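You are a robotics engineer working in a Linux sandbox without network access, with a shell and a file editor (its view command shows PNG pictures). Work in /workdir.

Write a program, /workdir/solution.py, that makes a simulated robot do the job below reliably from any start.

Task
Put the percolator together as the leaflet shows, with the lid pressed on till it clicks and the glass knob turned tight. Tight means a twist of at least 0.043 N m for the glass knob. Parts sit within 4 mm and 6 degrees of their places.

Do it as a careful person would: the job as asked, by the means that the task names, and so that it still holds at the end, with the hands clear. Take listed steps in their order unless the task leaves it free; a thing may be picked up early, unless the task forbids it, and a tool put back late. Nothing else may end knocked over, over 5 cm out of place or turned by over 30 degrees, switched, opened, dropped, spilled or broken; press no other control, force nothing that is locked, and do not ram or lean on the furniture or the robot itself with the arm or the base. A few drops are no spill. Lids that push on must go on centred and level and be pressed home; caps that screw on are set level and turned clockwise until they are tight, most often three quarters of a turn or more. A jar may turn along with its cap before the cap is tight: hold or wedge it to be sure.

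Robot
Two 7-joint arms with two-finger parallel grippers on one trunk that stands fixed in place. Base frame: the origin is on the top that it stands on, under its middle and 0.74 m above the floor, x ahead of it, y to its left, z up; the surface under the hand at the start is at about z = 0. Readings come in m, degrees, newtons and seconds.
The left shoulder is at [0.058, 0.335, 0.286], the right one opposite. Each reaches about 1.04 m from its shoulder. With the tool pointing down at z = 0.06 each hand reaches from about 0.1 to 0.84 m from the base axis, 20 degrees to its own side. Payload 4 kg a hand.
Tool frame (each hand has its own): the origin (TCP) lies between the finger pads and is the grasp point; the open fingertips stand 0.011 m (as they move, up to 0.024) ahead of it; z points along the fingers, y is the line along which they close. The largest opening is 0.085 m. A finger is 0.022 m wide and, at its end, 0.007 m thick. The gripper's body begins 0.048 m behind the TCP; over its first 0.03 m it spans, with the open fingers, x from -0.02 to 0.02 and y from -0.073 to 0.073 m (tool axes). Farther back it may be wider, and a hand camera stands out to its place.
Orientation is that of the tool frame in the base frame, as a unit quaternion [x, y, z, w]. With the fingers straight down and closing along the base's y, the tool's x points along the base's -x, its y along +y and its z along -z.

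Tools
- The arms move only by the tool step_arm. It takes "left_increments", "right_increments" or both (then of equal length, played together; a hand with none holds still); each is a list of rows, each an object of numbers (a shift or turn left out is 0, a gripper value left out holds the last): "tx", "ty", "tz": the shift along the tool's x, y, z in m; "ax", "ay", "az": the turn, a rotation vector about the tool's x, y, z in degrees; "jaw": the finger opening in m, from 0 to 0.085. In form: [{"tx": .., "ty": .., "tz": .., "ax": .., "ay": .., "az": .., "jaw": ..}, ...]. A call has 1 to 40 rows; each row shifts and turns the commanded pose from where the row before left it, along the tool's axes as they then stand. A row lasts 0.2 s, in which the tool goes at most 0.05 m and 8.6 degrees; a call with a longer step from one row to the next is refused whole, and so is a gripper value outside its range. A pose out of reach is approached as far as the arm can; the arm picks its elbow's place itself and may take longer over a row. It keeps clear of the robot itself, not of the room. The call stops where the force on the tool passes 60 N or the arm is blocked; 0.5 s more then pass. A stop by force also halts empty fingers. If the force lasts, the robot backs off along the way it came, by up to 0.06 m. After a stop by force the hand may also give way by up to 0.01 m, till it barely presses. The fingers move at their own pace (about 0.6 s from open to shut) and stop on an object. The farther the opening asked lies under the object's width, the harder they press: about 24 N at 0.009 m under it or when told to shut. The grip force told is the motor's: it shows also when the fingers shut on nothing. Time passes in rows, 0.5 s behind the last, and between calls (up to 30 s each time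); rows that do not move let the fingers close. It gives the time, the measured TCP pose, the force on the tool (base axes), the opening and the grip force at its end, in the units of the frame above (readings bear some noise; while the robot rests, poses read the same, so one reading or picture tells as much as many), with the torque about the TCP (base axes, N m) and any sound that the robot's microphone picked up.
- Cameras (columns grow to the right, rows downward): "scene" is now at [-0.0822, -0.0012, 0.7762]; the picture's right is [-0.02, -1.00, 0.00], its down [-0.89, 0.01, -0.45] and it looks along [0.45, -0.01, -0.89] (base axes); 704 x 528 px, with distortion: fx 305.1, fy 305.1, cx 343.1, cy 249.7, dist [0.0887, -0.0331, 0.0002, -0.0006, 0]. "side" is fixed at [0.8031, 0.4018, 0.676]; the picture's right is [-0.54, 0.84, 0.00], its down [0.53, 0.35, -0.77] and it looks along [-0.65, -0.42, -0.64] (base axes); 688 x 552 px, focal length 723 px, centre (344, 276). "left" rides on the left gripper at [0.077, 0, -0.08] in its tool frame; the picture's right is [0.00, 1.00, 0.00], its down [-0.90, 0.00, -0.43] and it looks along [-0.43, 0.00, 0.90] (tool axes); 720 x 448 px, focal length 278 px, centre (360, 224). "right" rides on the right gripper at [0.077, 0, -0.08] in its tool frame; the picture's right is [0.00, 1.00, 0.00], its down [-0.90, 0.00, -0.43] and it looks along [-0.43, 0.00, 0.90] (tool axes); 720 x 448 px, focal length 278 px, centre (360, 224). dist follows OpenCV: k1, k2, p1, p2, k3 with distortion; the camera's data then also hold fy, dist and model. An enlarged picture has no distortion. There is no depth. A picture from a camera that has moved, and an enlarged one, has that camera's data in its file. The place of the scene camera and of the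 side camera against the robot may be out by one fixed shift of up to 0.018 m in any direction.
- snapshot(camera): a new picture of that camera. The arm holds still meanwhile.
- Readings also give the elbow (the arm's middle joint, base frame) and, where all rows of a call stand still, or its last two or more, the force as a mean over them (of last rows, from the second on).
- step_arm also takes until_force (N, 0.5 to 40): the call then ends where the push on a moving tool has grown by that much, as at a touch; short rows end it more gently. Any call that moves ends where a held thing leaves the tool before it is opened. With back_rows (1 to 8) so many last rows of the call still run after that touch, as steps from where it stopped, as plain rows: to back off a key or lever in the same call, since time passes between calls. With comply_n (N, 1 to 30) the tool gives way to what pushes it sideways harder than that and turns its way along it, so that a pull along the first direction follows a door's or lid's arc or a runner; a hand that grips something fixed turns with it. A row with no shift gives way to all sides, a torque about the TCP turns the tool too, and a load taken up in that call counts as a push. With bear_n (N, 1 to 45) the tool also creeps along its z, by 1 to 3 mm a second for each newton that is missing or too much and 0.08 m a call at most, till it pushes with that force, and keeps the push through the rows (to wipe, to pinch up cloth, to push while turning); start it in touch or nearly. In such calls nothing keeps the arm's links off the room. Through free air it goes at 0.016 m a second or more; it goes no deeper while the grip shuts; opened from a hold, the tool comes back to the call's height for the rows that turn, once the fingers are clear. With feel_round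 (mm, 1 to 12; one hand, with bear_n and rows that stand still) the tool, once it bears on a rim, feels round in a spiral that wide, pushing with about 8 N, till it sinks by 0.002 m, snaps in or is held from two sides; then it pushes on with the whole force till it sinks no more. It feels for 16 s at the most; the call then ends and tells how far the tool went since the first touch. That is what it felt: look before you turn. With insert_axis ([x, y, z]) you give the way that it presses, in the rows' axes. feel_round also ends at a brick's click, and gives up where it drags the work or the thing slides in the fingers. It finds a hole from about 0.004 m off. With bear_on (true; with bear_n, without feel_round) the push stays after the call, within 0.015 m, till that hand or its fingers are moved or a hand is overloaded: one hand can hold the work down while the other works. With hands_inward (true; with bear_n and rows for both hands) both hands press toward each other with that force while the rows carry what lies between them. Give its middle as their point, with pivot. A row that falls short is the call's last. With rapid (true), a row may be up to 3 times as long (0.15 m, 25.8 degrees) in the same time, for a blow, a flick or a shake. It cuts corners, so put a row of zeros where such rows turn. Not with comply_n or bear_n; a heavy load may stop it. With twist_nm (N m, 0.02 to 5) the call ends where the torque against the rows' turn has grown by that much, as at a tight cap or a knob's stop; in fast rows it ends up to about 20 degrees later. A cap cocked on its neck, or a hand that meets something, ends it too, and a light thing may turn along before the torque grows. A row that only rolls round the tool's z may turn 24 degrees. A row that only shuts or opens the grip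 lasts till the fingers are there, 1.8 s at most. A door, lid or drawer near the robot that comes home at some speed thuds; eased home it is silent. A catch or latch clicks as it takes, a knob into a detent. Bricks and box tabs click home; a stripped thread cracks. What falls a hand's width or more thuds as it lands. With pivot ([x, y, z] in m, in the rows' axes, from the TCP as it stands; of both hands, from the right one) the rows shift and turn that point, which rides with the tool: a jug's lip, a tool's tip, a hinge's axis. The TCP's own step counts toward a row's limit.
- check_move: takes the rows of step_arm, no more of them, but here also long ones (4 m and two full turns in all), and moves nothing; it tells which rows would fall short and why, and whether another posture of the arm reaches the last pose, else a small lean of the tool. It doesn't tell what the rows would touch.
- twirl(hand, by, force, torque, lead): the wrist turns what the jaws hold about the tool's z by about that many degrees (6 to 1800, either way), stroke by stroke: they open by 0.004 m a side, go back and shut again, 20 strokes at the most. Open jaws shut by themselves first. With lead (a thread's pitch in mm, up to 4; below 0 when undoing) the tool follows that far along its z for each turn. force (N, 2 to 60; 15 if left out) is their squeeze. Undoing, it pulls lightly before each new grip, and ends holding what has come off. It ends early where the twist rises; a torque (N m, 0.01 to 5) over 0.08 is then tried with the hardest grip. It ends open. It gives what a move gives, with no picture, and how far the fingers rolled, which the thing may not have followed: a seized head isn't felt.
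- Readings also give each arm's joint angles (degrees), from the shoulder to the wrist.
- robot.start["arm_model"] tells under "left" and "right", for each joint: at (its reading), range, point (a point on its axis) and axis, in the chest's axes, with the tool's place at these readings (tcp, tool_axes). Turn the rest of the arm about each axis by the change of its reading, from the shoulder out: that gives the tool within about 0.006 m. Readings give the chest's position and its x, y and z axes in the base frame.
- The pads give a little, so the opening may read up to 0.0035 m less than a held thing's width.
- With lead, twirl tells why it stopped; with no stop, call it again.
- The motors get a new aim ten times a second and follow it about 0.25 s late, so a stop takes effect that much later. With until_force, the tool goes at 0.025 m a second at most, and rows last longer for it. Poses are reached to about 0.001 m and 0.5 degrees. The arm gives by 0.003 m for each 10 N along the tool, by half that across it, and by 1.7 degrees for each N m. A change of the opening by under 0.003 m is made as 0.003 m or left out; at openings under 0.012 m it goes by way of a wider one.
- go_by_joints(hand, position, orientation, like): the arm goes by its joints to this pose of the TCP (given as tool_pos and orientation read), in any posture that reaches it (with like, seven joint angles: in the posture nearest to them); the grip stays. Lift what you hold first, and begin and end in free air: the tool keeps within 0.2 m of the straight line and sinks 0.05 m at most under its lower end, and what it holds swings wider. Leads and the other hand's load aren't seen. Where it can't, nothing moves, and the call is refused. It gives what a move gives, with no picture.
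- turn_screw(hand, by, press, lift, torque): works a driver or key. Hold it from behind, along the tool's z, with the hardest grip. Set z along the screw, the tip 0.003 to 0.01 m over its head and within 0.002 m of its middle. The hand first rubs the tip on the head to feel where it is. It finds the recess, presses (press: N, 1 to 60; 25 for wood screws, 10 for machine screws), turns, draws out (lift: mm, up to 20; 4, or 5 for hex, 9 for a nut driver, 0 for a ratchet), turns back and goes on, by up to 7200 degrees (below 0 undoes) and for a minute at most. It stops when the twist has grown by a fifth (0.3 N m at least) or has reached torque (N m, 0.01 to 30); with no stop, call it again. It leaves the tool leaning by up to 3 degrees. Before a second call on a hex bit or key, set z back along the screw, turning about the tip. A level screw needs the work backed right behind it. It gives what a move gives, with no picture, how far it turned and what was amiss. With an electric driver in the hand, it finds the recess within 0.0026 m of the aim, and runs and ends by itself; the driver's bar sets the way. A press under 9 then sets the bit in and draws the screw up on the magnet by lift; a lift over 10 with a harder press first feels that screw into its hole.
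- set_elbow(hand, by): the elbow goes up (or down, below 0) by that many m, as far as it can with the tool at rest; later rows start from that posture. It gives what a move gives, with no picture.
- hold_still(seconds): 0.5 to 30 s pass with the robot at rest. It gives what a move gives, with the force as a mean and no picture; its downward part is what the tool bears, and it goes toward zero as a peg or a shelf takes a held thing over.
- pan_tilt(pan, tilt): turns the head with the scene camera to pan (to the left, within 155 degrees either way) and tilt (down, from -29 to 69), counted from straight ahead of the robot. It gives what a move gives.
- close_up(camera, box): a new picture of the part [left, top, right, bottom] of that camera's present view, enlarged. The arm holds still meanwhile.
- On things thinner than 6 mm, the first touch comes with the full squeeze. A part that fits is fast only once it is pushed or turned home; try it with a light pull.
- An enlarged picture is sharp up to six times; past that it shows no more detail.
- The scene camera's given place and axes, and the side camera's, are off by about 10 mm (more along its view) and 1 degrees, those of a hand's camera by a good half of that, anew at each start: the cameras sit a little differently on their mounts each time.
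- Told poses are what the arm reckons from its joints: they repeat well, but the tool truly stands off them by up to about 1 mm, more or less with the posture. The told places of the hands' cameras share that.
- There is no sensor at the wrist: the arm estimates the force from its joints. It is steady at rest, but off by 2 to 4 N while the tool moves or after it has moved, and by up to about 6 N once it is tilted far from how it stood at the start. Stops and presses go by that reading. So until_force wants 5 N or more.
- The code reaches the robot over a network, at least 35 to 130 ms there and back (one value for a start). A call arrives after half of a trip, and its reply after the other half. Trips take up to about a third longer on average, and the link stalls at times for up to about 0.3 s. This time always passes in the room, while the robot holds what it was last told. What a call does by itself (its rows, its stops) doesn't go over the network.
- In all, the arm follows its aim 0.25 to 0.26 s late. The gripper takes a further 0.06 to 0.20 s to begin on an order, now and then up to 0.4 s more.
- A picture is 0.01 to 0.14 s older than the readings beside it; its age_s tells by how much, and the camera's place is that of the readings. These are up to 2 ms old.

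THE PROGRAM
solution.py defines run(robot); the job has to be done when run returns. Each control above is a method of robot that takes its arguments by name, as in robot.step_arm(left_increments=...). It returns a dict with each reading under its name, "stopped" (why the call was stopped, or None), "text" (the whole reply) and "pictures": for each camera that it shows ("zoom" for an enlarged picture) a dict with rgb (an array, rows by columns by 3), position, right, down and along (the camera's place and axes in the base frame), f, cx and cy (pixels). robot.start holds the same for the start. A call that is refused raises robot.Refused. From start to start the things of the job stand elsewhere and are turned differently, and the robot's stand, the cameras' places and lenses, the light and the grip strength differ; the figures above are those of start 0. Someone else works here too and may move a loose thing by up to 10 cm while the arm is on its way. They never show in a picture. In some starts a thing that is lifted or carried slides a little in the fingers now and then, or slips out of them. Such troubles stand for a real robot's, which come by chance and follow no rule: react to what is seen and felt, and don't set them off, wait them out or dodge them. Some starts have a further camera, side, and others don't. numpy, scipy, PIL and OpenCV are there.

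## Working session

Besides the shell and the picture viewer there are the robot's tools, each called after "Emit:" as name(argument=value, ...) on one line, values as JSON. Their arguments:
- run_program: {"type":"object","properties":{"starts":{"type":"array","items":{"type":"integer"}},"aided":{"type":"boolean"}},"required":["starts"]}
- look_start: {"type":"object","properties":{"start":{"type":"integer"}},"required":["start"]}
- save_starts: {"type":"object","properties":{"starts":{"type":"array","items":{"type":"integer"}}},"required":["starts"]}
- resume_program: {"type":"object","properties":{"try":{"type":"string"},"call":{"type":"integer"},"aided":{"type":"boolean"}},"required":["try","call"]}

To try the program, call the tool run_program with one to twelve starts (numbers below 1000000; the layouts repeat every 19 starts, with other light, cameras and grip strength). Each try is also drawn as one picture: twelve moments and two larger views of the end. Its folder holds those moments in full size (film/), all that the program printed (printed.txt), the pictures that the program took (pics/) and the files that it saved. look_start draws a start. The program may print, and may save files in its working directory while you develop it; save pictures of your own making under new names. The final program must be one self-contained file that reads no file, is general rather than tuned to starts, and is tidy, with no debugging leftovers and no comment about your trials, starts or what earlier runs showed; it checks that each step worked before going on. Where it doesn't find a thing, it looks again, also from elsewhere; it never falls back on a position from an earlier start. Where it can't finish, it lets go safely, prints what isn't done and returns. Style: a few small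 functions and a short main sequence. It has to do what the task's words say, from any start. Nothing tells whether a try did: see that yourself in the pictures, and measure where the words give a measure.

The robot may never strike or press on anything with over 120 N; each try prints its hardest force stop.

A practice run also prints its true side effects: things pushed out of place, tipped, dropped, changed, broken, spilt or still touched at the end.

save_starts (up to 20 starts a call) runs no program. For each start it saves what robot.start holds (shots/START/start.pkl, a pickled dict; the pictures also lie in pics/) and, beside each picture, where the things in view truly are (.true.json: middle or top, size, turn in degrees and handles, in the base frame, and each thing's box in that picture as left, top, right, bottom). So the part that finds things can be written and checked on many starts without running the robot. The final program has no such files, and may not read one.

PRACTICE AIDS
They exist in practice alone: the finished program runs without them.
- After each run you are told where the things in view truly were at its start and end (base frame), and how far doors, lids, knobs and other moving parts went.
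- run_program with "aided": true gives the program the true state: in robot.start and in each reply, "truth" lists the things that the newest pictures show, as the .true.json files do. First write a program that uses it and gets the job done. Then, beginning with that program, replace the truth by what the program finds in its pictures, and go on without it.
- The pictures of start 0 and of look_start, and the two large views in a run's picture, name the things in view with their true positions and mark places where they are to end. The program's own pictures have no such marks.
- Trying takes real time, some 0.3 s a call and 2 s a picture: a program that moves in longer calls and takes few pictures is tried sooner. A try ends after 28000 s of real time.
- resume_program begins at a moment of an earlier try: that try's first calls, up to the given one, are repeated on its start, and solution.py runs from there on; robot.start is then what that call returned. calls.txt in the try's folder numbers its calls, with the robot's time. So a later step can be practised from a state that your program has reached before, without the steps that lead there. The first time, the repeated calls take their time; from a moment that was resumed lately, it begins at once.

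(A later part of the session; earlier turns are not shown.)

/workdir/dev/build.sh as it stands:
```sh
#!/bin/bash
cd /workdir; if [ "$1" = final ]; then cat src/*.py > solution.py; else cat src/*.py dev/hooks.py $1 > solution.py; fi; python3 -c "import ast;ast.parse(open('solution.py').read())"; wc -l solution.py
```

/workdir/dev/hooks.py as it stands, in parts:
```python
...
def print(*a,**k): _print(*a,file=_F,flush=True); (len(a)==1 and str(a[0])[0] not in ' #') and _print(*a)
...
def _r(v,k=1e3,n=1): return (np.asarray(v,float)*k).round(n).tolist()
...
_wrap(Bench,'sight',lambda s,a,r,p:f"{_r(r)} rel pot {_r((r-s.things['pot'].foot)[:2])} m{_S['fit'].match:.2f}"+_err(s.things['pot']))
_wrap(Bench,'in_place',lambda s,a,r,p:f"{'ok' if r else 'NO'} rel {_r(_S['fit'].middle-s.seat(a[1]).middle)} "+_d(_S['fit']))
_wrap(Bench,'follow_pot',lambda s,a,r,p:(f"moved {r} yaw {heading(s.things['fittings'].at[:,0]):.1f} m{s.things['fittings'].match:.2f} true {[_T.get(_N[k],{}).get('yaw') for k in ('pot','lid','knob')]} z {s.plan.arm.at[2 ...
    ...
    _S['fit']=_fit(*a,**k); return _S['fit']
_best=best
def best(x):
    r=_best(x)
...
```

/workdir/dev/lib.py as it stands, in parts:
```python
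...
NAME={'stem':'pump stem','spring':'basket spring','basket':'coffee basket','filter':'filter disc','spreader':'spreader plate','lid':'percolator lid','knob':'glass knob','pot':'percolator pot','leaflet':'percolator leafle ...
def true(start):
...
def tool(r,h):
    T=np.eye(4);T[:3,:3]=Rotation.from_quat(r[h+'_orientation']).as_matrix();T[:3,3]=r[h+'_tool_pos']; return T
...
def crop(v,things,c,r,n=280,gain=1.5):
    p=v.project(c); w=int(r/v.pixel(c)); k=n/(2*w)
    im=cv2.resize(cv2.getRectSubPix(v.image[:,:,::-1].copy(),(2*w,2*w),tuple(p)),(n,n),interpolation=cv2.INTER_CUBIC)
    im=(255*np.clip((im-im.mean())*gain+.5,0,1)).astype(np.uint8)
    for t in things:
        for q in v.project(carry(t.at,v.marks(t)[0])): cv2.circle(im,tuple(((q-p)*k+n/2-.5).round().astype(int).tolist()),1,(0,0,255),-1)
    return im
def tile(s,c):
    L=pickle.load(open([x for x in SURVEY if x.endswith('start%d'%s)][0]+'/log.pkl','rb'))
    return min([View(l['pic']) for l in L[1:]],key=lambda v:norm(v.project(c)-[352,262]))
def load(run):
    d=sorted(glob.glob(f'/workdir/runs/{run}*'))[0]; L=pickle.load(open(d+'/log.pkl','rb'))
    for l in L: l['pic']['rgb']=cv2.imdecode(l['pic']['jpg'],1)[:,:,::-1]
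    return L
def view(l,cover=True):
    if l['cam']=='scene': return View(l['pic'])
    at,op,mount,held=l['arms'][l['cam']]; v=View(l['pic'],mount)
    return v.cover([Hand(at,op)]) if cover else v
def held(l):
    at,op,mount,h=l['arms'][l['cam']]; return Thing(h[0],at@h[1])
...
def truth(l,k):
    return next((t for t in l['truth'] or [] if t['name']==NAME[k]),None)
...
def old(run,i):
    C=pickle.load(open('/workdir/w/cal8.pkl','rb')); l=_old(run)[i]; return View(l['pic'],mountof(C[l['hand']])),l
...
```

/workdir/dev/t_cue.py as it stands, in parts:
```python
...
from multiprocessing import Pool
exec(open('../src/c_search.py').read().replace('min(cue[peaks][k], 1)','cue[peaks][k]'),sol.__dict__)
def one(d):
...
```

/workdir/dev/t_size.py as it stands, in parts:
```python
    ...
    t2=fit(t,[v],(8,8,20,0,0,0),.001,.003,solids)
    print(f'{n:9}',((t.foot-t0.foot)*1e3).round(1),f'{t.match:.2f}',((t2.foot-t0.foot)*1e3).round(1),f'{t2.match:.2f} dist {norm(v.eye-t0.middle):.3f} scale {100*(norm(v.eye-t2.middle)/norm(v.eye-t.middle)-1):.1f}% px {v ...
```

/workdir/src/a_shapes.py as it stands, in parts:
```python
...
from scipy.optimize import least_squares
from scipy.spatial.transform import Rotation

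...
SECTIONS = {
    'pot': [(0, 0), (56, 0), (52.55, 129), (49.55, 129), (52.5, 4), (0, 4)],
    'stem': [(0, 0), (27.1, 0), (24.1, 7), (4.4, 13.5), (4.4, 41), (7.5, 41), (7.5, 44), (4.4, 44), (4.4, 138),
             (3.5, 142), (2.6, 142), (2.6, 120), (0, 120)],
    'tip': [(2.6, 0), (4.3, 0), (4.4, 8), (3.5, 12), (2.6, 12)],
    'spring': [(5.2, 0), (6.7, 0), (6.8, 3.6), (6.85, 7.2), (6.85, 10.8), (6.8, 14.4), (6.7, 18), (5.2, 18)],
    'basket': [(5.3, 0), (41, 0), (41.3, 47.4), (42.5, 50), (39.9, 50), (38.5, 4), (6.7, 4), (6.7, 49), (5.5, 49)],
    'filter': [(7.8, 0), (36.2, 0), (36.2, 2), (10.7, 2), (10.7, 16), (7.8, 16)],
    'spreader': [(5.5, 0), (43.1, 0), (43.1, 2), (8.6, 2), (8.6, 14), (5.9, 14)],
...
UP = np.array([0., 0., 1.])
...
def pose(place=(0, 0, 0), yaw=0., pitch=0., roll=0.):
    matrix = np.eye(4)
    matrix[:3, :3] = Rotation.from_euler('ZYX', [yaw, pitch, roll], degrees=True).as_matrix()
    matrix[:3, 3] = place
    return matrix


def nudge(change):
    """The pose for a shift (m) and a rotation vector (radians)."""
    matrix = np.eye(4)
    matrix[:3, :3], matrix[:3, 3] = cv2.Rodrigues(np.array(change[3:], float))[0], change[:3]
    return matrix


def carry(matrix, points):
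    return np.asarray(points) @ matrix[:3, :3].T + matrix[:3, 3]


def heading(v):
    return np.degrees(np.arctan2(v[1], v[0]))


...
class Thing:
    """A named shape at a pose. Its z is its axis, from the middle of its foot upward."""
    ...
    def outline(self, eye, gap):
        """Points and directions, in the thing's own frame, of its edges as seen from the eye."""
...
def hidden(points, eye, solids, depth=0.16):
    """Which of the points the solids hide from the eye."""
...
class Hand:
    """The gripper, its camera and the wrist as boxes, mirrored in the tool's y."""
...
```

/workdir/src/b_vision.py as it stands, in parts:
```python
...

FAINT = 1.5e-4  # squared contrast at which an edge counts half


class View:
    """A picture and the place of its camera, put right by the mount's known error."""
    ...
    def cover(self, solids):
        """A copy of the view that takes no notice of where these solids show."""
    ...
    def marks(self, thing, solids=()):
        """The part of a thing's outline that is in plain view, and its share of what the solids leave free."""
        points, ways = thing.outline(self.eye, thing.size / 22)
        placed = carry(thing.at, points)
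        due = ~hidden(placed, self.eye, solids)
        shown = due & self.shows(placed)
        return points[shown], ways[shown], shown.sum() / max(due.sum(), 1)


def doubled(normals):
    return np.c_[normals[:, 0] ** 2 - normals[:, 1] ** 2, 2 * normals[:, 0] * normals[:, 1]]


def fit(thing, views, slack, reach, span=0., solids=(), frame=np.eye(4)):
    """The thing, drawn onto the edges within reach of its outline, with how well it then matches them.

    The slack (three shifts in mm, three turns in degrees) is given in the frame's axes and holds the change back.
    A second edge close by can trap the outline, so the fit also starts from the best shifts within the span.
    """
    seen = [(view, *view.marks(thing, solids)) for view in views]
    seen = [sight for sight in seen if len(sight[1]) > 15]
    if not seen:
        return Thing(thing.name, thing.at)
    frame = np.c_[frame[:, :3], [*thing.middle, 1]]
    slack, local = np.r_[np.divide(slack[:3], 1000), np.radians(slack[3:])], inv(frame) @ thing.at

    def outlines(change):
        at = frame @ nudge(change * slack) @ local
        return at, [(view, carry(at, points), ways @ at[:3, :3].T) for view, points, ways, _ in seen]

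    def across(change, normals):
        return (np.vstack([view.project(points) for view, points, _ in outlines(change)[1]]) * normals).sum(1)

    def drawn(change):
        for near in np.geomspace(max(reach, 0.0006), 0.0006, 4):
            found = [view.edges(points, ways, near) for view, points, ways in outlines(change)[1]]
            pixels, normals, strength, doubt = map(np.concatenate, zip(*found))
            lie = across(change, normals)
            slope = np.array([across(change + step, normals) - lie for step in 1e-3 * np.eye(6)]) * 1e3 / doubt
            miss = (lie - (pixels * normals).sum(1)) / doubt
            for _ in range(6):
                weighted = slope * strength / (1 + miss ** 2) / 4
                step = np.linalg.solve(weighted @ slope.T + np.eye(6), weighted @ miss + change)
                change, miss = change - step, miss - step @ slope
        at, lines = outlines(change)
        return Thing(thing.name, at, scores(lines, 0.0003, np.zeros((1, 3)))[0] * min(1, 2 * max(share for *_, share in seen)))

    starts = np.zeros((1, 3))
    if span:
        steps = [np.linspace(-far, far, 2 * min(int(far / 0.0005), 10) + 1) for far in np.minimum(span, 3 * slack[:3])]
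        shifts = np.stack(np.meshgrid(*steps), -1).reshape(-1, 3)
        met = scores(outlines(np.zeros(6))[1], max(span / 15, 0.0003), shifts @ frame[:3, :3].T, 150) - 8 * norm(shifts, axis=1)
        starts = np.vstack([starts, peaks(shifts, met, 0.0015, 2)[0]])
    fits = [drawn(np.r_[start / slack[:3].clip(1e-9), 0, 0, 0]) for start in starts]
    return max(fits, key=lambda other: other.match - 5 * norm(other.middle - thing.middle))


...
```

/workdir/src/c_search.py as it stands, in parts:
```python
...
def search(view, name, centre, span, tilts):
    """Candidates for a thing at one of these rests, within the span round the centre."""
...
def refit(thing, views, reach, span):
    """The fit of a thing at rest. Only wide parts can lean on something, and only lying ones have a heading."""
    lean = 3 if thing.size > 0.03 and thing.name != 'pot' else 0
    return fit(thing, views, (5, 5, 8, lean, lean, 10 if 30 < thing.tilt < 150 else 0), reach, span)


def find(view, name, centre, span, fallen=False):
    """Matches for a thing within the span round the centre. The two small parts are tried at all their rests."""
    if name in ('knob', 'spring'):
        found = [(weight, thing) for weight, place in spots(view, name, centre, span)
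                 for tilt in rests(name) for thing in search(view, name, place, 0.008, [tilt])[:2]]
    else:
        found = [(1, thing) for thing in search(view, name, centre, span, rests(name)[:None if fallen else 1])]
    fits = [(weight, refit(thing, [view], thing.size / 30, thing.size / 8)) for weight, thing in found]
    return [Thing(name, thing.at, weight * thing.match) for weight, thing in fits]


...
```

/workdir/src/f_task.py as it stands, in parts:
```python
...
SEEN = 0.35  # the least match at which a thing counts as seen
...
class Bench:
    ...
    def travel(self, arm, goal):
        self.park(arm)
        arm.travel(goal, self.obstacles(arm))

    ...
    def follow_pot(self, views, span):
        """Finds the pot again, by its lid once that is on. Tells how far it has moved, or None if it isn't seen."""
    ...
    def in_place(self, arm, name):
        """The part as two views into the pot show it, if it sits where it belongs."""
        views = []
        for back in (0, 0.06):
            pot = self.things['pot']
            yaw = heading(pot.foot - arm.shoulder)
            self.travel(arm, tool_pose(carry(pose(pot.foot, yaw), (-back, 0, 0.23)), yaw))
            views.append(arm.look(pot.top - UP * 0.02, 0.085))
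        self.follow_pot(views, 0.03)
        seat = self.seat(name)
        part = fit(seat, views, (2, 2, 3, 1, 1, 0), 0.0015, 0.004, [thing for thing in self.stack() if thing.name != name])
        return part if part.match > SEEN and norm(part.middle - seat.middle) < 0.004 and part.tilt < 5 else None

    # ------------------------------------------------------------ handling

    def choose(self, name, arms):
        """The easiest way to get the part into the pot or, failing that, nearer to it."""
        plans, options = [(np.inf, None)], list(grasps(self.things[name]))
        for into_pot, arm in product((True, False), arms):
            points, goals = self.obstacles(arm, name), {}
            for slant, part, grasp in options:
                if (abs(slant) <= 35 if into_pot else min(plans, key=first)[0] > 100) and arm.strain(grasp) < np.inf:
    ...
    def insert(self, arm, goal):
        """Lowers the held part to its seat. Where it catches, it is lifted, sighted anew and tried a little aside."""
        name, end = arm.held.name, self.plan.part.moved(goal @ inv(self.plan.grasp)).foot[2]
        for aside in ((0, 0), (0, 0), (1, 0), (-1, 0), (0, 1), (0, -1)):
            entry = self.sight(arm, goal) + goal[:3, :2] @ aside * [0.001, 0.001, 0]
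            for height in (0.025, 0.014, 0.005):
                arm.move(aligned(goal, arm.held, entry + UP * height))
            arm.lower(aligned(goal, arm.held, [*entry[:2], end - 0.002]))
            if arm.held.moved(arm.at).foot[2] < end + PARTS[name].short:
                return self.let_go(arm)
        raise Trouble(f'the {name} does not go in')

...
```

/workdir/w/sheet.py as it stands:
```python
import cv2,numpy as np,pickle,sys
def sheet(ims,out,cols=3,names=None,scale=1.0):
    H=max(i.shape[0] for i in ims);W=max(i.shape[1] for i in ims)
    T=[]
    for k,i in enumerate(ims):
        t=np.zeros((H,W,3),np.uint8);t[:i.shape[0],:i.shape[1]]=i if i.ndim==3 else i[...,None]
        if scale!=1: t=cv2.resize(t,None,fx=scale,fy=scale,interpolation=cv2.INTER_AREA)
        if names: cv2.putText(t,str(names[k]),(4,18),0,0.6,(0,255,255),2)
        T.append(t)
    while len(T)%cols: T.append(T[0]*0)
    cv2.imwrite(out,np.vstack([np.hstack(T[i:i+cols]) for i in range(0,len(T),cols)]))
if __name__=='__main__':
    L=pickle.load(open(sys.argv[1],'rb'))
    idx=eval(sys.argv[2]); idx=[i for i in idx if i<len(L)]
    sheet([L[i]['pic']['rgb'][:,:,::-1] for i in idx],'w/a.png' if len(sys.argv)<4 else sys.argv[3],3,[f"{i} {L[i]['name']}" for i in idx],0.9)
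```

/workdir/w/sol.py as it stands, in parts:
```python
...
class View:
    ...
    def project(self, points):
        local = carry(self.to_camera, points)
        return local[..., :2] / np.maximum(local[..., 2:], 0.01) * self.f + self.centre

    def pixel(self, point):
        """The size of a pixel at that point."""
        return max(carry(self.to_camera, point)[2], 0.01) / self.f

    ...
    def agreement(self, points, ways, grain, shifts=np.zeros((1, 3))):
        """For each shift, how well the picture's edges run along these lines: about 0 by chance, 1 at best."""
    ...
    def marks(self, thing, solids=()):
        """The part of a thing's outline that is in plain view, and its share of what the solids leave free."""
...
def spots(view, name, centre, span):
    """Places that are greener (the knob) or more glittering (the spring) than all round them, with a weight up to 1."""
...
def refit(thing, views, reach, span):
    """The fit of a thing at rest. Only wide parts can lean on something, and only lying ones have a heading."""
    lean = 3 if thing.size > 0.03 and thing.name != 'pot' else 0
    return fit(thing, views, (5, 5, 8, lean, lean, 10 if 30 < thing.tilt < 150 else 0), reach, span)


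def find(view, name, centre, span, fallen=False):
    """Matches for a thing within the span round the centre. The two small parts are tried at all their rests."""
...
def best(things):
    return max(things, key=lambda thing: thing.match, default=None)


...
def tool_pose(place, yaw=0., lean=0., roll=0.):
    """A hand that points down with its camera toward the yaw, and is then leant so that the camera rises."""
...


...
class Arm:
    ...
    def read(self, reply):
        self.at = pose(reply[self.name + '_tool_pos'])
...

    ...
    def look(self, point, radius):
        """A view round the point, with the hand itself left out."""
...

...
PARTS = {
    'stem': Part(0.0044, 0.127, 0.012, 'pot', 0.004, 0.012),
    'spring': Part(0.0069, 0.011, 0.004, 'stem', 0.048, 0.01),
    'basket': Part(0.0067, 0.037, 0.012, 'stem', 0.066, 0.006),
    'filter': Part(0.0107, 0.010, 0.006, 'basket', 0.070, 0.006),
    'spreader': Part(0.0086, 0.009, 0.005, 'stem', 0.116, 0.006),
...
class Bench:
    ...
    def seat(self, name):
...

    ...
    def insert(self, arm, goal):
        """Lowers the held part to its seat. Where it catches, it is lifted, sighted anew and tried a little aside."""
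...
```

```bash
cd /workdir; export OMP_NUM_THREADS=1 OPENBLAS_NUM_THREADS=1; python3 - <<'E'
import sys; sys.path.insert(0,'dev')
from lib import *
for i in (27,28,29,34,40,44):
    v,l=old('009',i); print(i,[(t['name'],t['centre'],t['foot_top_z'],t['tilt']) for t in l['truth'] if t['name'] in (NAME['spreader'],NAME['lid'],NAME['knob'],NAME['basket'])])
L=load('017'); ims=[]
for i in (35,36):
    v=view(L[i]); c=np.array([.320,.290,.017]); print([(w,(p*1e3).round()) for w,p in spots(v,'spring',np.array([.3245,.292,.01]),.12 if i==35 else .015)])
    F=find(v,'spring',np.array([.3245,.292,.01]),.12 if i==35 else .015); print([(round(t.match,2),(t.middle*1e3).round(1),round(t.tilt)) for t in F])
    ims.append(crop(v,[best(F)],c,.03,400))
v,l=old('009',28); ims.append(crop(v,[Thing('spreader',pose((.3030,-.0403,.116)))],np.array([.3037,-.04,.12]),.06,400))
cv2.imwrite('w/a.png',np.hstack(ims))
E
```

```text
27 [('coffee basket', [0.303, -0.04, 0.091], [0.066, 0.116], 0), ('spreader plate', [0.248, -0.227, 0.015], [0.008, 0.022], 0), ('percolator lid', [0.388, -0.369, 0.022], [0.008, 0.036], 0), ('glass knob', [0.242, -0.357, 0.024], [0.008, 0.039], 0)]
28 [('coffee basket', [0.303, -0.04, 0.091], [0.066, 0.116], 0), ('spreader plate', [0.248, -0.227, 0.015], [0.008, 0.022], 0), ('percolator lid', [0.388, -0.369, 0.022], [0.008, 0.036], 0), ('glass knob', [0.242, -0.357, 0.024], [0.008, 0.039], 0)]
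29 [('coffee basket', [0.303, -0.04, 0.091], [0.066, 0.116], 0), ('spreader plate', [0.248, -0.227, 0.015], [0.008, 0.022], 0), ('percolator lid', [0.388, -0.369, 0.022], [0.008, 0.036], 0), ('glass knob', [0.242, -0.357, 0.024], [0.008, 0.039], 0)]
34 [('coffee basket', [0.304, -0.04, 0.091], [0.066, 0.116], 0), ('spreader plate', [0.248, -0.227, 0.015], [0.008, 0.022], 0), ('percolator lid', [0.304, -0.04, 0.135], [0.121, 0.149], 0), ('glass knob', [0.242, -0.357, 0.024], [0.008, 0.039], 0)]
40 [('coffee basket', [0.303, -0.041, 0.091], [0.066, 0.116], 0), ('spreader plate', [0.248, -0.227, 0.015], [0.008, 0.022], 0), ('percolator lid', [0.304, -0.041, 0.135], [0.121, 0.149], 0), ('glass knob', [0.304, -0.041, 0.16], [0.144, 0.175], 0)]
44 [('coffee basket', [0.304, -0.038, 0.091], [0.066, 0.116], 0), ('spreader plate', [0.248, -0.227, 0.015], [0.008, 0.022], 0), ('percolator lid', [0.304, -0.039, 0.135], [0.121, 0.149], 0), ('glass knob', [0.304, -0.039, 0.157], [0.142, 0.173], 0)]
[(1, array([319., 288.,  16.])), (np.float32(0.83717), array([307., 199.,  16.])), (np.float32(0.6963496), array([269., 201.,  16.]))]
[(np.float64(0.67), array([320.7, 294.3,  -5.9]), 0), (np.float64(0.55), array([317.6, 287.7,  11.4]), 0), (np.float64(0.33), array([319.9, 291.3,   8.4]), 90), (np.float64(0.33), array([319.8, 291.2,   8.3]), 90), (np.float64(0.4), array([302.6, 190.7,   8.6]), 0), (np.float64(0.3), array([298.4, 191.9,   8.1]), 90), (np.float64(0.3), array([298.4, 191.9,   8.1]), 90), (np.float64(0.35), array([267.2, 196.2,  12.9]), 0), (np.float64(0.17), array([268.3, 210.6,  12.8]), 90), (np.float64(0.26), array([263.2, 192. ,  12.8]), 90)]
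[(1, array([321., 290.,  16.]))]
[(np.float64(0.53), array([324.2, 297.2,   7.6]), 0), (np.float64(0.27), array([319.2, 292.8,   8.7]), 90), (np.float64(0.25), array([317.3, 291.2,   2.1]), 90)]
```

View /workdir/w/a.png

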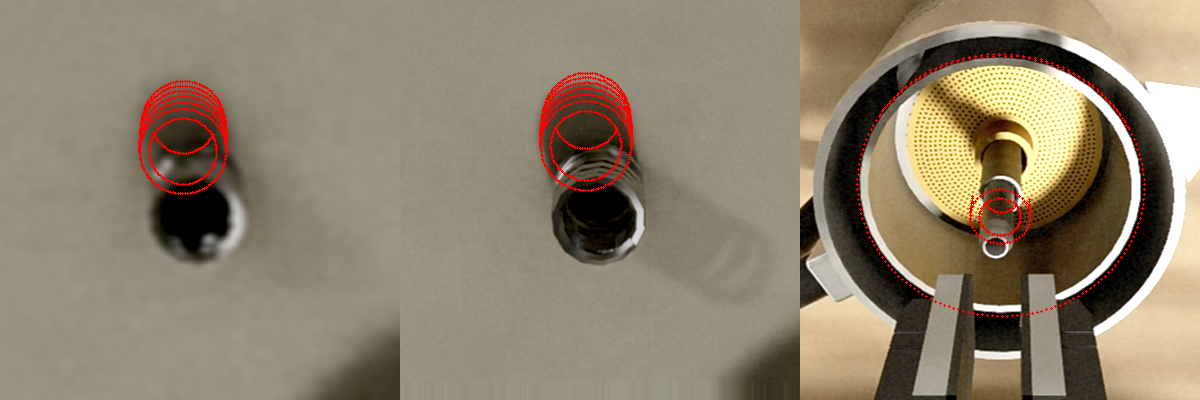

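```bash
cd /workdir; export OMP_NUM_THREADS=1 OPENBLAS_NUM_THREADS=1; python3 - <<'E'
import sys; sys.path.insert(0,'dev')
from lib import *
L=load('017'); ims=[]
ims.append(crop(view(L[42]),[],np.array([.247,.349,.017]),.014,400,1.2))
ims.append(crop(view(L[44]),[],held(L[44]).middle,.014,400,1.2))
for i in (17,18,19):
    v,l=old('008',i); t=[t for t in l['truth'] if t['name']==NAME['spring']][0]; print(t,l['hand'],v.eye)
    ims.append(crop(v,[],np.array(t['centre']),.014,400,1.2))
ims.append(crop(view(L[50]),[],np.array([.3037,-.04,.057]),.02,400,1.2))
cv2.imwrite('w/a.png',np.vstack([np.hstack(ims[:3]),np.hstack(ims[3:])]))
E
```

```text
{'name': 'basket spring', 'centre': [0.361, 0.001, 0.32], 'size': [0.015, 0.014, 0.018], 'yaw': -78.0, 'tilt': 0, 'foot_top_z': [0.311, 0.329]} left [0.44055369 0.00107592 0.42100176]
{'name': 'basket spring', 'centre': [0.36, -0.001, 0.32], 'size': [0.015, 0.014, 0.018], 'yaw': -167.0, 'tilt': 0, 'foot_top_z': [0.311, 0.329]} right [ 0.36393409 -0.18407286  0.31902589]
{'name': 'basket spring', 'centre': [0.36, 0.0, 0.321], 'size': [0.015, 0.014, 0.018], 'yaw': -170.0, 'tilt': 40, 'foot_top_z': [0.308, 0.333]} right [ 0.36393378 -0.18397314  0.31892268]
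```

View /workdir/w/a.png

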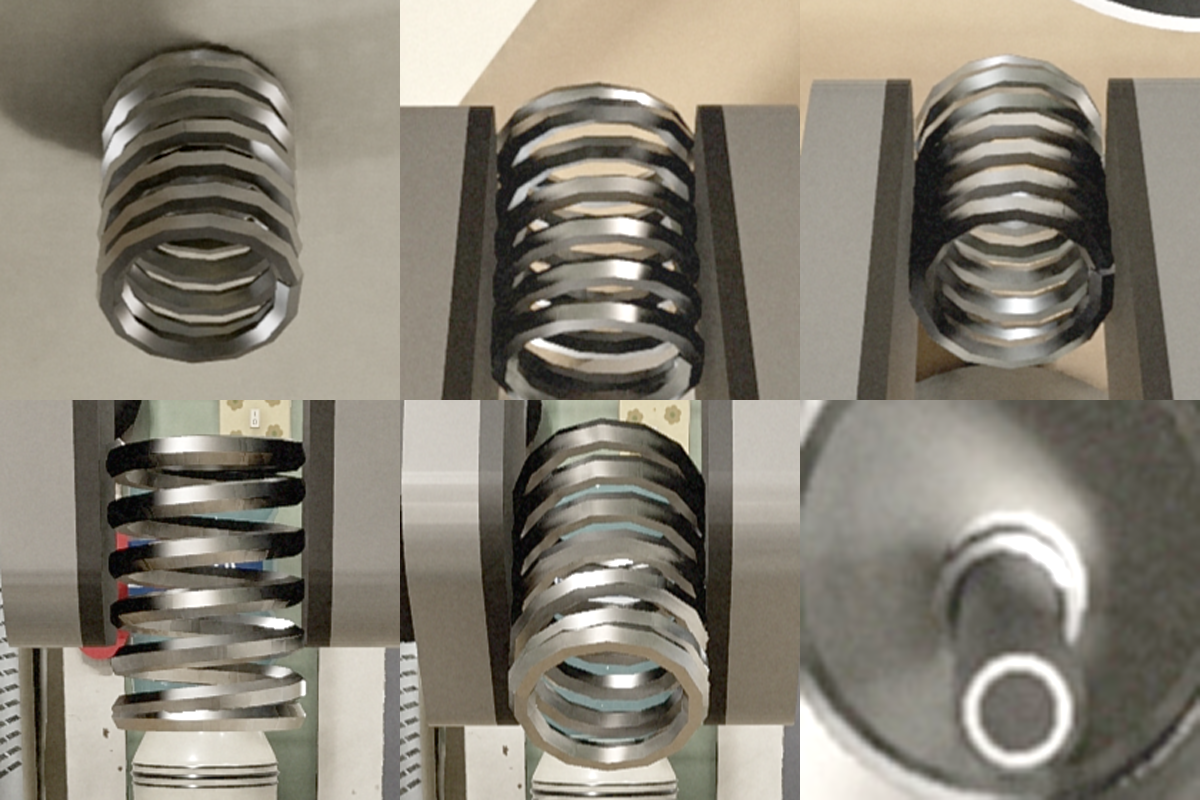

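```bash
cd /workdir; export OMP_NUM_THREADS=1 OPENBLAS_NUM_THREADS=1; python3 - <<'E'
import re
p='src/b_vision.py'; s=open(p).read()
s=s.replace("""    slack, local = np.r_[np.divide(slack[:3], 1000), np.radians(slack[3:])], inv(frame) @ thing.at
""","""    slack = np.r_[np.divide(slack[:3], 1000), np.radians(slack[3:]), ROUGH / thing.radius]
    local = inv(frame) @ thing.at
""")
s=s.replace("""        at = frame @ nudge(change * slack) @ local
        return at, [(view, carry(at, points), ways @ at[:3, :3].T) for view, points, ways, _ in seen]
""","""        at, swell = frame @ nudge((change * slack)[:6]) @ local, change[6] * slack[6]
        return at, [(view, carry(at, points + swell * (points - UP * thing.height / 2)), ways @ at[:3, :3].T)
                    for view, points, ways, _ in seen]
""")
s=s.replace("1e-3 * np.eye(6)","1e-3 * np.eye(7)").replace("slope.T + np.eye(6)","slope.T + np.eye(7)").replace("outlines(np.zeros(6))","outlines(np.zeros(7))").replace("clip(1e-9), 0, 0, 0]","clip(1e-9), np.zeros(4)]")
s=s.replace("FAINT = 1.5e-4  # squared contrast at which an edge counts half\n","FAINT = 1.5e-4  # squared contrast at which an edge counts half\nROUGH = 1.5e-4  # how far a thing's radius may differ from its shape's\n")
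open(p,'w').write(s)
E
cat > dev/t_spr.py <<'E'
import sys; sys.path.insert(0,'dev')
from lib import *
L=load('017'); J=[]
for i in (44,47):
    l=L[i]; at=l['arms'][l['cam']][0]; J.append((view(l),np.array(truth(l,'spring')['centre']),at))
for r,i in (('008',17),('009',7)):
    v,l=old(r,i); h=l['hand']; at=tool(l['read'],h); J.append((v.cover([Hand(at,l['read'][h+'_gripper_width'])]),np.array(truth(l,'spring')['centre']),at))
V={'A':SECTIONS['spring'],'B':[(5.2,0),(6.75,0),(6.75,18),(5.2,18)],'C':[(5.2,0),(6.75,0),(6.75,1.5),(6.76,16.5),(6.75,18),(5.2,18)]}
for k,sec in V.items():
  for rough in (0,1.5e-4):
    SECTIONS['spring']=sec; sol.ROUGH=rough
    for f in (shape,skin,distance_table): f.cache_clear()
    print(k,rough); rng=np.random.default_rng(0)
    for v,c,at in J:
        E=[];M=[]
        for n in range(8):
            d=at[:3,:3]@(rng.normal(size=3)*[1,.3,1.5]*1e-3)*(n>0)
            t=fit(Thing('spring',pose(c+d-UP*.009)),[v],(1.6,.5,3,.5,2,0),.0015,.009,frame=at); E.append(at[:3,:3].T@(t.middle-c)*1e3); M.append(t.match)
        print('   ',np.mean(E,0).round(1),np.std(E,0).round(1),np.round(M,2))
    E=[]
    for n in range(8):
        c=np.array([.247,.349,.008]); t=refit(Thing('spring',pose(c+rng.normal(size=3)*[1e-3,.5e-3,2e-3])),[view(L[41]),view(L[42])],.0015,.004); E.append((t.foot-c)*1e3)
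    print('  pick',np.mean(E,0).round(1),np.std(E,0).round(1),round(t.match,2))
E
python3 dev/t_spr.py
```

```text
A 0
    [-2.1 -0.   1.8] [0.3 0.1 0.3] [0.55 0.56 0.56 0.56 0.55 0.56 0.53 0.56]
    [-1.8  0.1  0.7] [0.3 0.1 0.6] [0.5  0.51 0.51 0.51 0.5  0.47 0.48 0.5 ]
    [-1.   0.7  0.8] [0.2 0.  0.2] [0.47 0.47 0.48 0.47 0.44 0.49 0.49 0.47]
    [-0.9 -0.1  1.2] [1.2 0.2 1.7] [0.54 0.57 0.51 0.53 0.57 0.52 0.52 0.51]
  pick [-1.  -0.1 -1. ] [0.7 0.  2.3] 0.63
A 0.00015
    [-1.  -0.1  0.3] [0.5 0.1 0.6] [0.55 0.56 0.55 0.56 0.55 0.57 0.54 0.56]
    [-1.2  0.1  0.2] [0.4 0.1 0.5] [0.49 0.51 0.51 0.5  0.5  0.48 0.48 0.5 ]
    [-0.7  0.7  0.5] [0.6 0.  0.7] [0.47 0.47 0.48 0.47 0.44 0.49 0.49 0.47]
    [-0.6 -0.1  0.9] [0.7 0.2 1.1] [0.54 0.58 0.51 0.53 0.58 0.52 0.52 0.52]
  pick [-1.  -0.1 -1.1] [0.6 0.  1.9] 0.62
B 0
    [-2.3 -0.1  2. ] [0.2 0.  0.2] [0.63 0.63 0.64 0.62 0.61 0.62 0.61 0.63]
    [-1.9  0.1  0.9] [0.4 0.2 0.8] [0.49 0.49 0.51 0.51 0.51 0.46 0.51 0.5 ]
    [-1.5  0.6  1.4] [0.4 0.1 0.5] [0.51 0.52 0.5  0.55 0.54 0.49 0.51 0.48]
    [-1.3 -0.   1.5] [1.  0.2 1.5] [0.58 0.6  0.55 0.58 0.6  0.54 0.55 0.57]
  pick [-1.  -0.1 -1. ] [0.2 0.  0.5] 0.7
B 0.00015
    [-1.  -0.1  0.4] [0.5 0.  0.6] [0.63 0.62 0.64 0.62 0.61 0.62 0.61 0.63]
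    [-1.2  0.   0. ] [0.5 0.1 0.7] [0.5  0.48 0.49 0.5  0.51 0.46 0.5  0.49]
    [-0.9  0.6  0.7] [0.6 0.1 0.8] [0.5  0.51 0.52 0.53 0.53 0.49 0.5  0.48]
    [-1.  -0.   1.1] [0.8 0.2 1.2] [0.58 0.6  0.55 0.58 0.63 0.53 0.56 0.63]
  pick [-1.1 -0.1 -1.3] [0.5 0.1 1.7] 0.71
C 0
    [-2.3 -0.1  2. ] [0.2 0.  0.2] [0.6  0.6  0.61 0.56 0.54 0.55 0.59 0.55]
    [-1.7  0.1  0.5] [0.3 0.  0.4] [0.5  0.5  0.51 0.51 0.5  0.47 0.51 0.51]
    [-1.8  0.6  1.8] [0.2 0.1 0.3] [0.5  0.49 0.5  0.51 0.5  0.51 0.53 0.47]
    [-1.3 -0.   1.4] [0.9 0.2 1.5] [0.54 0.54 0.51 0.52 0.56 0.51 0.51 0.53]
  pick [-1.1 -0.1 -1.4] [0.4 0.  1.2] 0.69
C 0.00015
    [-1.1 -0.1  0.4] [0.5 0.  0.6] [0.6  0.55 0.61 0.56 0.54 0.56 0.58 0.56]
    [-1.1  0.1 -0.2] [0.5 0.  0.6] [0.51 0.5  0.51 0.52 0.51 0.47 0.53 0.5 ]
    [-1.1  0.6  0.9] [0.6 0.1 0.7] [0.49 0.48 0.49 0.51 0.5  0.5  0.52 0.47]
    [-1.2 -0.   1. ] [0.8 0.2 1. ] [0.54 0.54 0.5  0.54 0.6  0.51 0.51 0.59]
  pick [-1.  -0.1 -0.9] [0.4 0.  1.3] 0.72
```

```bash
cd /workdir; export OMP_NUM_THREADS=1 OPENBLAS_NUM_THREADS=1; cat dev/t_scene.py; cat > dev/t_spr2.py <<'E'
import sys; sys.path.insert(0,'dev')
from lib import *
V={'A':[(r*.985,h*.985) for r,h in [(5.2, 0), (6.7, 0), (6.8, 3.6), (6.85, 7.2), (6.85, 10.8), (6.8, 14.4), (6.7, 18), (5.2, 18)]],'B':[(5.15,0),(6.65,0),(6.65,17.7),(5.15,17.7)]}
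SECTIONS['spring']=V[sys.argv[1]]
for s in range(19):
    T=true(s); c=T['spring']['c']; v=tile(s,c)
    F=sorted(find(v,'spring',c,.2),key=lambda t:-t.match); p=v.project(c)
    d=[norm(v.project(t.middle)-p)*v.pixel(c)*1e3 for t in F]
    print(s,T['spring']['tilt'],[(round(float(t.match),2),round(t.tilt),round(x)) for t,x in zip(F,d)][:4])
E
python3 dev/t_spr2.py A > w/A.txt & python3 dev/t_spr2.py B > w/B.txt; wait; paste w/A.txt w/B.txt
```

```text
from lib import *
from multiprocessing import Pool
def one(d):
    s=int(d.split('start')[1]); L=pickle.load(open(d+'/log.pkl','rb')); T=true(s); out=f'{s%19:2d} '
    V=[View(l['pic']) for l in L[1:]]; C=[(x,y) for x in (.28,.68) for y in (.36,0,-.36)]
    t0=time.time(); lf=find_leaflet(View(L[0]['pic']),V); known=[lf]
    out+=f"leaf {lf.match:.2f} {norm(lf.foot[:2]-T['leaflet']['c'][:2])*1e3:.0f} {wrap(heading(lf.at[:,0])-T['leaflet']['yaw']-90):.0f}"
    bad=[]
    for name in 'pot basket lid filter spreader stem knob spring'.split():
        F=[(t,v) for v,c in zip(V,C) for t in find(v.cover(known),name,c,0.2)]
        ok=[norm(t.middle[:2]-T[name]['c'][:2])<0.05 for t,v in F]
        g=lambda o:max([x[0].match for x,b in zip(F,ok) if b==o]+[0])
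        b=best(x[0] for x in F); known.append(b)
        out+=f'|{name[:3]} {g(True)*100:.0f}/{g(False)*100:.0f}'+(f' t{b.tilt:.0f}' if name in ('knob','spring') else '')
        if name=='pot':
            f=find_fittings(V,b); known.append(f); out+=f" y{wrap(heading(f.at[:,0])-T['pot']['yaw']):.0f} {f.match:.2f}"
        if name in ('knob','spring'):
            t,v=max([x for x,b in zip(F,ok) if not b] or F,key=lambda x:x[0].match)
            bad.append(cv2.getRectSubPix((255*np.clip(v.image,0,1)**2).astype(np.uint8)[:,:,::-1].copy(),(72,72),tuple(v.project(t.middle))))
    return out+f' {time.time()-t0:.0f}s',np.vstack(bad)
if __name__=='__main__':
    B=[]
    with Pool(2) as p:
        for o,b in p.imap(one,SURVEY): print(o,flush=True); B.append(b)
    cv2.imwrite('../w/a.png',np.hstack(B))Traceback (most recent call last):
  File "/workdir/dev/t_spr2.py", line 6, in <module>
    T=true(s); c=T['spring']['c']; v=tile(s,c)
                                     ~~~~^^^^^
  File "/workdir/dev/lib.py", line 39, in tile
    L=pickle.load(open([x for x in SURVEY if x.endswith('start%d'%s)][0]+'/log.pkl','rb'))
                       ~~~~~~~~~~~~~~~~~~~~~~~~~~~~~~~~~~~~~~~~~~~~~~^^^
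IndexError: list index out of range
Traceback (most recent call last):
  File "/workdir/dev/t_spr2.py", line 6, in <module>
    T=true(s); c=T['spring']['c']; v=tile(s,c)
                                     ~~~~^^^^^
  File "/workdir/dev/lib.py", line 39, in tile
    L=pickle.load(open([x for x in SURVEY if x.endswith('start%d'%s)][0]+'/log.pkl','rb'))
                       ~~~~~~~~~~~~~~~~~~~~~~~~~~~~~~~~~~~~~~~~~~~~~~^^^
IndexError: list index out of range
```

```bash
cd /workdir; export OMP_NUM_THREADS=1 OPENBLAS_NUM_THREADS=1; sed -i "s/for s in range(19):/for s in [int(x.split('start')[1]) for x in SURVEY]:/" dev/t_spr2.py; sed -i 's/^ROUGH = 1.5e-4/ROUGH = 1e-4/' src/b_vision.py
python3 dev/t_spr2.py A > w/A.txt & python3 dev/t_spr2.py B > w/B.txt; wait; paste w/A.txt w/B.txt
```

```text
19 0 [(0.58, 0, 24), (0.46, 90, 152), (0.38, 90, 23), (0.35, 90, 24)]	19 0 [(0.71, 0, 24), (0.55, 90, 23), (0.52, 90, 29), (0.4, 90, 143)]
20 0 [(0.5, 0, 12), (0.49, 0, 11), (0.43, 90, 12), (0.42, 90, 12)]	20 0 [(0.63, 90, 13), (0.63, 90, 13), (0.57, 0, 11), (0.47, 90, 134)]
21 0 [(0.38, 0, 17), (0.38, 0, 17), (0.3, 90, 19), (0.29, 90, 17)]	21 0 [(0.44, 0, 17), (0.43, 90, 16), (0.4, 90, 19), (0.3, 90, 191)]
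22 0 [(0.48, 0, 19), (0.45, 90, 18), (0.44, 90, 18), (0.39, 90, 145)]	22 0 [(0.61, 90, 19), (0.61, 90, 19), (0.59, 0, 19), (0.59, 0, 19)]
23 0 [(0.5, 0, 5), (0.4, 90, 4), (0.39, 90, 4), (0.35, 90, 126)]	23 0 [(0.62, 90, 4), (0.57, 90, 4), (0.57, 0, 4), (0.5, 90, 129)]
24 0 [(0.47, 0, 19), (0.47, 0, 19), (0.36, 90, 128), (0.36, 90, 17)]	24 0 [(0.55, 0, 19), (0.49, 90, 17), (0.45, 90, 128), (0.43, 0, 128)]
25 0 [(0.53, 0, 17), (0.51, 0, 20), (0.46, 90, 107), (0.46, 90, 107)]	25 0 [(0.64, 0, 17), (0.59, 90, 136), (0.59, 90, 136), (0.58, 90, 108)]
26 0 [(0.44, 0, 15), (0.43, 90, 142), (0.41, 90, 15), (0.41, 90, 15)]	26 0 [(0.62, 0, 15), (0.58, 90, 15), (0.58, 90, 15), (0.56, 90, 142)]
27 0 [(0.37, 0, 23), (0.37, 0, 23), (0.33, 90, 24), (0.3, 90, 21)]	27 0 [(0.49, 90, 22), (0.47, 90, 21), (0.41, 0, 24), (0.25, 90, 238)]
28 0 [(0.47, 0, 19), (0.32, 90, 23), (0.32, 90, 23), (0.31, 0, 69)]	28 0 [(0.55, 90, 23), (0.55, 90, 23), (0.52, 0, 19), (0.46, 90, 168)]
29 90 [(0.4, 0, 11), (0.34, 90, 13), (0.27, 90, 15), (0.24, 90, 206)]	29 90 [(0.35, 90, 14), (0.35, 90, 14), (0.35, 0, 11), (0.33, 90, 146)]
30 0 [(0.53, 0, 20), (0.44, 90, 19), (0.44, 90, 19), (0.3, 90, 184)]	30 0 [(0.66, 0, 20), (0.58, 90, 20), (0.58, 90, 20), (0.43, 90, 169)]
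31 0 [(0.48, 0, 13), (0.45, 90, 114), (0.44, 0, 15), (0.43, 90, 111)]	31 0 [(0.6, 0, 13), (0.6, 90, 13), (0.57, 90, 15), (0.55, 90, 114)]
32 0 [(0.5, 0, 28), (0.5, 0, 26), (0.49, 90, 174), (0.47, 90, 169)]	32 0 [(0.59, 90, 24), (0.59, 0, 26), (0.54, 90, 26), (0.5, 90, 174)]
33 0 [(0.39, 0, 17), (0.25, 90, 17), (0.25, 90, 17), (0.22, 0, 154)]	33 0 [(0.5, 0, 17), (0.46, 90, 12), (0.46, 90, 12), (0.26, 0, 113)]
34 0 [(0.44, 0, 22), (0.43, 0, 22), (0.4, 90, 22), (0.38, 90, 22)]	34 0 [(0.58, 0, 22), (0.53, 90, 24), (0.47, 90, 23), (0.43, 90, 137)]
35 0 [(0.58, 0, 6), (0.37, 90, 6), (0.36, 90, 6), (0.3, 0, 54)]	35 0 [(0.64, 0, 6), (0.59, 90, 3), (0.59, 90, 3), (0.34, 0, 54)]
36 0 [(0.58, 0, 20), (0.54, 0, 18), (0.4, 90, 19), (0.4, 90, 19)]	36 0 [(0.61, 0, 20), (0.56, 90, 19), (0.56, 90, 19), (0.49, 90, 119)]
37 0 [(0.45, 90, 180), (0.44, 90, 180), (0.37, 0, 28), (0.35, 90, 26)]	37 0 [(0.54, 90, 181), (0.52, 90, 181), (0.51, 0, 26), (0.47, 90, 22)]
```

```bash
cd /workdir; export OMP_NUM_THREADS=1 OPENBLAS_NUM_THREADS=1; python3 - <<'E'
p='src/a_shapes.py'; s=open(p).read()
s=s.replace("[(5.2, 0), (6.7, 0), (6.8, 3.6), (6.85, 7.2), (6.85, 10.8), (6.8, 14.4), (6.7, 18), (5.2, 18)]","[(5.1, 0), (6.6, 0), (6.7, 3.5), (6.75, 7.1), (6.75, 10.6), (6.7, 14.2), (6.6, 17.7), (5.1, 17.7)]").replace("(36.2, 0), (36.2, 2)","(36.1, 0), (36.1, 2)")
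open(p,'w').write(s)
p='src/c_search.py'; s=open(p).read()
s=s.replace("search(view, name, place, 0.008, [tilt])","search(view, name, place, Thing(name).size / 3, [tilt])").replace("(5, 5, 8, lean,","(5, 5, 5, lean,")
open(p,'w').write(s)
E
python3 - <<'E'
import sys; sys.path.insert(0,'dev')
from lib import *
L=load('017')
for i,c,sp in ((35,(.3245,.292,.01),.12),(36,(.3245,.292,.01),.015),(38,(.3245,.292,.01),.12),(39,(.245,.35,.01),.015),(41,(.245,.35,.01),.015)):
    v=view(L[i]); t0=time.time(); F=sorted(find(v,'spring',np.array(c),sp),key=lambda t:-t.match); print(i,[(round(float(t.match),2),(t.foot*1e3).round(1),round(t.tilt)) for t in F][:4],round(time.time()-t0,1))
# absent / present
def fresh(view,part,stack):
    from scipy.spatial import cKDTree
    old=np.vstack([view.project(carry(t.at,view.marks(t,[o for o in stack if o is not t])[0])) for t in stack])
    points,ways,_=view.marks(part,stack); points=carry(part.at,points)
    new=cKDTree(old).query(view.project(points))[0]*view.pixel(part.middle)>0.0015
    return (view.agreement(points[new],ways[new]@part.at[:3,:3].T,.0003)[0] if new.any() else 0),new.sum()
def o(run,i):
    v,l=old(run,i); h=l['hand']; return v.cover([Hand(tool(l['read'],h),l['read'][h+'_gripper_width'])])
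N=list(PARTS); P=np.array([.3033,-.040,0])
for name,vs,pres in (('stem',[view(L[i]) for i in (13,)],0),('stem',[view(L[i]) for i in (33,34)],1),('spring',[view(L[i]) for i in (33,34)],0),('spring',[view(L[i]) for i in (49,50)],1),('spring',[o('009',i) for i in (4,5)],0),('spring',[o('009',i) for i in (10,11)],1),('basket',[view(L[i]) for i in (49,50)],0),('basket',[view(L[i]) for i in (57,58)],1),('filter',[view(L[i]) for i in (57,58)],0),('filter',[o('009',i) for i in (22,23)],1),('spreader',[o('009',i) for i in (22,23)],0),('lid',[o('009',i) for i in (22,23)],0),('lid',[o('009',i) for i in (34,35)],1),('knob',[o('009',i) for i in (34,35)],0),('knob',[o('009',i) for i in (40,41)],1)):
    stack=[Thing('pot',pose(P))]+[Thing(k,pose(P+UP*PARTS[k].seat)) for k in N[:N.index(name)]]; seat=Thing(name,pose(P+UP*PARTS[name].seat))
    t=fit(seat,vs,(2,2,3,1,1,0),.0015,.004,stack)
    print(name,pres,f'{t.match:.2f}',((t.middle-seat.middle)*1e3).round(1),[(round(float(a),2),int(b)) for a,b in [fresh(v,t,stack) for v in vs]])
E
```

```text
35 [(0.56, array([318. , 288.1,   4.9]), 0), (0.39, array([302.3, 194. ,   4.2]), 0), (0.34, array([267.8, 197.1,   3.6]), 0), (0.33, array([329.1, 290.2,  10.2]), 90)] 0.8
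36 [(0.63, array([319.4, 289.7,   7.7]), 0), (0.63, array([319.4, 289.7,   7.8]), 0), (0.27, array([326.3, 287.9,   8.9]), 90), (0.26, array([310.9, 296.8,   6.7]), 90)] 0.5
38 [(0.4, array([239.5, 348.4,  -5.3]), 0), (0.38, array([250.3, 350. ,   5. ]), 0), (0.37, array([236.5, 349. ,  15.8]), 90), (0.36, array([254.5, 350.6,  17. ]), 90)] 0.8
39 [(0.63, array([246.1, 349.3,   6.6]), 0), (0.3, array([252.3, 348. ,   9.9]), 90), (0.3, array([252.7, 350. ,   9.2]), 90)] 0.4
41 [(0.63, array([246. , 348.8,   7.1]), 0), (0.63, array([246.1, 348.8,   7.3]), 0), (0.21, array([251.8, 353.9,   6.4]), 90), (0.2, array([254.7, 350.4,   9.3]), 90)] 0.5
stem 0 0.21 [-0.   2.1  0.3] [(0.2, 296)]
stem 1 0.70 [-0.  -0.3  1.2] [(0.68, 339), (0.71, 349)]
spring 0 0.55 [ 1.6 -3.2 -1.8] [(0.33, 74), (0.67, 205)]
spring 1 0.51 [-1.6  1.6 -2.8] [(0.15, 133), (0.87, 131)]
spring 0 0.28 [ 0.3 -0.8 -2.9] [(0.29, 112), (-0.1, 147)]
spring 1 0.53 [-0.5  1.7  0.2] [(0.53, 156), (0.53, 182)]
basket 0 0.29 [ 0.8 -2.3 -3.7] [(0.03, 339), (0.47, 292)]
basket 1 0.84 [-0.8  0.1  0.6] [(0.83, 373), (0.93, 311)]
filter 0 0.34 [ 2.   3.3 -2.4] [(0.11, 123), (0.18, 194)]
filter 1 0.74 [-0.5 -0.8  0.9] [(0.82, 174), (0.72, 176)]
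spreader 0 0.62 [-0.9 -0.2 -1.8] [(0.06, 47), (-0.47, 48)]
lid 0 0.37 [-0.4  1.  -2.7] [(-0.05, 136), (0.03, 188)]
lid 1 0.85 [ 0.6 -0.5  0.9] [(0.86, 247), (0.82, 258)]
knob 0 0.15 [ 0.  -2.4 -0.3] [(-0.02, 215), (0.07, 257)]
knob 1 0.59 [ 0.6 -0.8  2.1] [(0.71, 261), (0.59, 244)]
```

```bash
cd /workdir; export OMP_NUM_THREADS=1 OPENBLAS_NUM_THREADS=1; python3 - <<'E'
p='src/a_shapes.py'; s=open(p).read()
s=s.replace("from scipy.spatial.transform","from scipy.spatial import KDTree\nfrom scipy.spatial.transform")
open(p,'w').write(s)
p='src/b_vision.py'; s=open(p).read()
s=s.replace("""        return points[shown], ways[shown], shown.sum() / max(due.sum(), 1)
""","""        return points[shown], ways[shown], shown.sum() / max(due.sum(), 1)

    def evidence(self, thing, solids):
        \"\"\"The agreement of those of a thing's edges that the solids alone would not show.\"\"\"
        others = [carry(solid.at, solid.outline(self.eye, 0.001)[0]) for solid in solids]
        others = np.vstack([points[~hidden(points, self.eye, solids)] for points in others])
        points, ways, _ = self.marks(thing, solids)
        points, ways = carry(thing.at, points), ways @ thing.at[:3, :3].T
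        own = KDTree(self.project(others)).query(self.project(points))[0] * self.pixel(thing.middle) > 0.0013
        return self.agreement(points[own], ways[own], 0.0003)[0] if own.any() else 0
""")
open(p,'w').write(s)
p='src/f_task.py'; s=open(p).read()
a=s.index("        views = []\n        for back in"); b=s.index("    # ------------------------------------------------------------ handling")
s=s[:a]+"""        views = []
        for turn in (-40, 40):
            pot = self.things['pot']
            yaw = heading(pot.foot - arm.shoulder) + turn
            self.travel(arm, tool_pose(carry(pose(pot.foot, yaw), (0.02, 0, 0.23)), yaw))
            if not views:
                self.follow_pot([arm.look(pot.top, 0.1)], 0.03)
            seat = self.seat(name)
            views.append(arm.look(seat.middle, seat.size + 0.012))
        rest = [thing for thing in self.stack() if thing.name != name]
        part = fit(seat, views, (2, 2, 3, 1, 1, 0), 0.0015, 0.004, rest)
        shown = np.mean([view.evidence(part, rest) for view in views]) > SEEN
        return part if shown and norm(part.middle - seat.middle) < 0.004 and part.tilt < 5 else None

"""+s[b:]
s=s.replace("((0, 0), (0, 0), (1, 0), (-1, 0), (0, 1), (0, -1))","((0, 0), (1.3, 0), (-1.3, 0), (0, 1.2), (0, -1.2), (2.8, 0), (-2.8, 0))")
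open(p,'w').write(s)
p='dev/hooks.py'; s=open(p).read()
s=s.replace("""rel {_r(_S['fit'].middle-s.seat(a[1]).middle)} "+""","""rel {_r(_S['fit'].middle-s.seat(a[1]).middle)} ev {_S['ev'][-2:]} "+""")
s=s.replace("_best=best\n","""_ev=View.evidence
def _e(s,*a):
    r=_ev(s,*a); _S.setdefault('ev',[]).append(round(float(r),2)); return r
View.evidence=_e
_best=best
""")
open(p,'w').write(s)
E
dev/build.sh
```

```text
1194 solution.py
```

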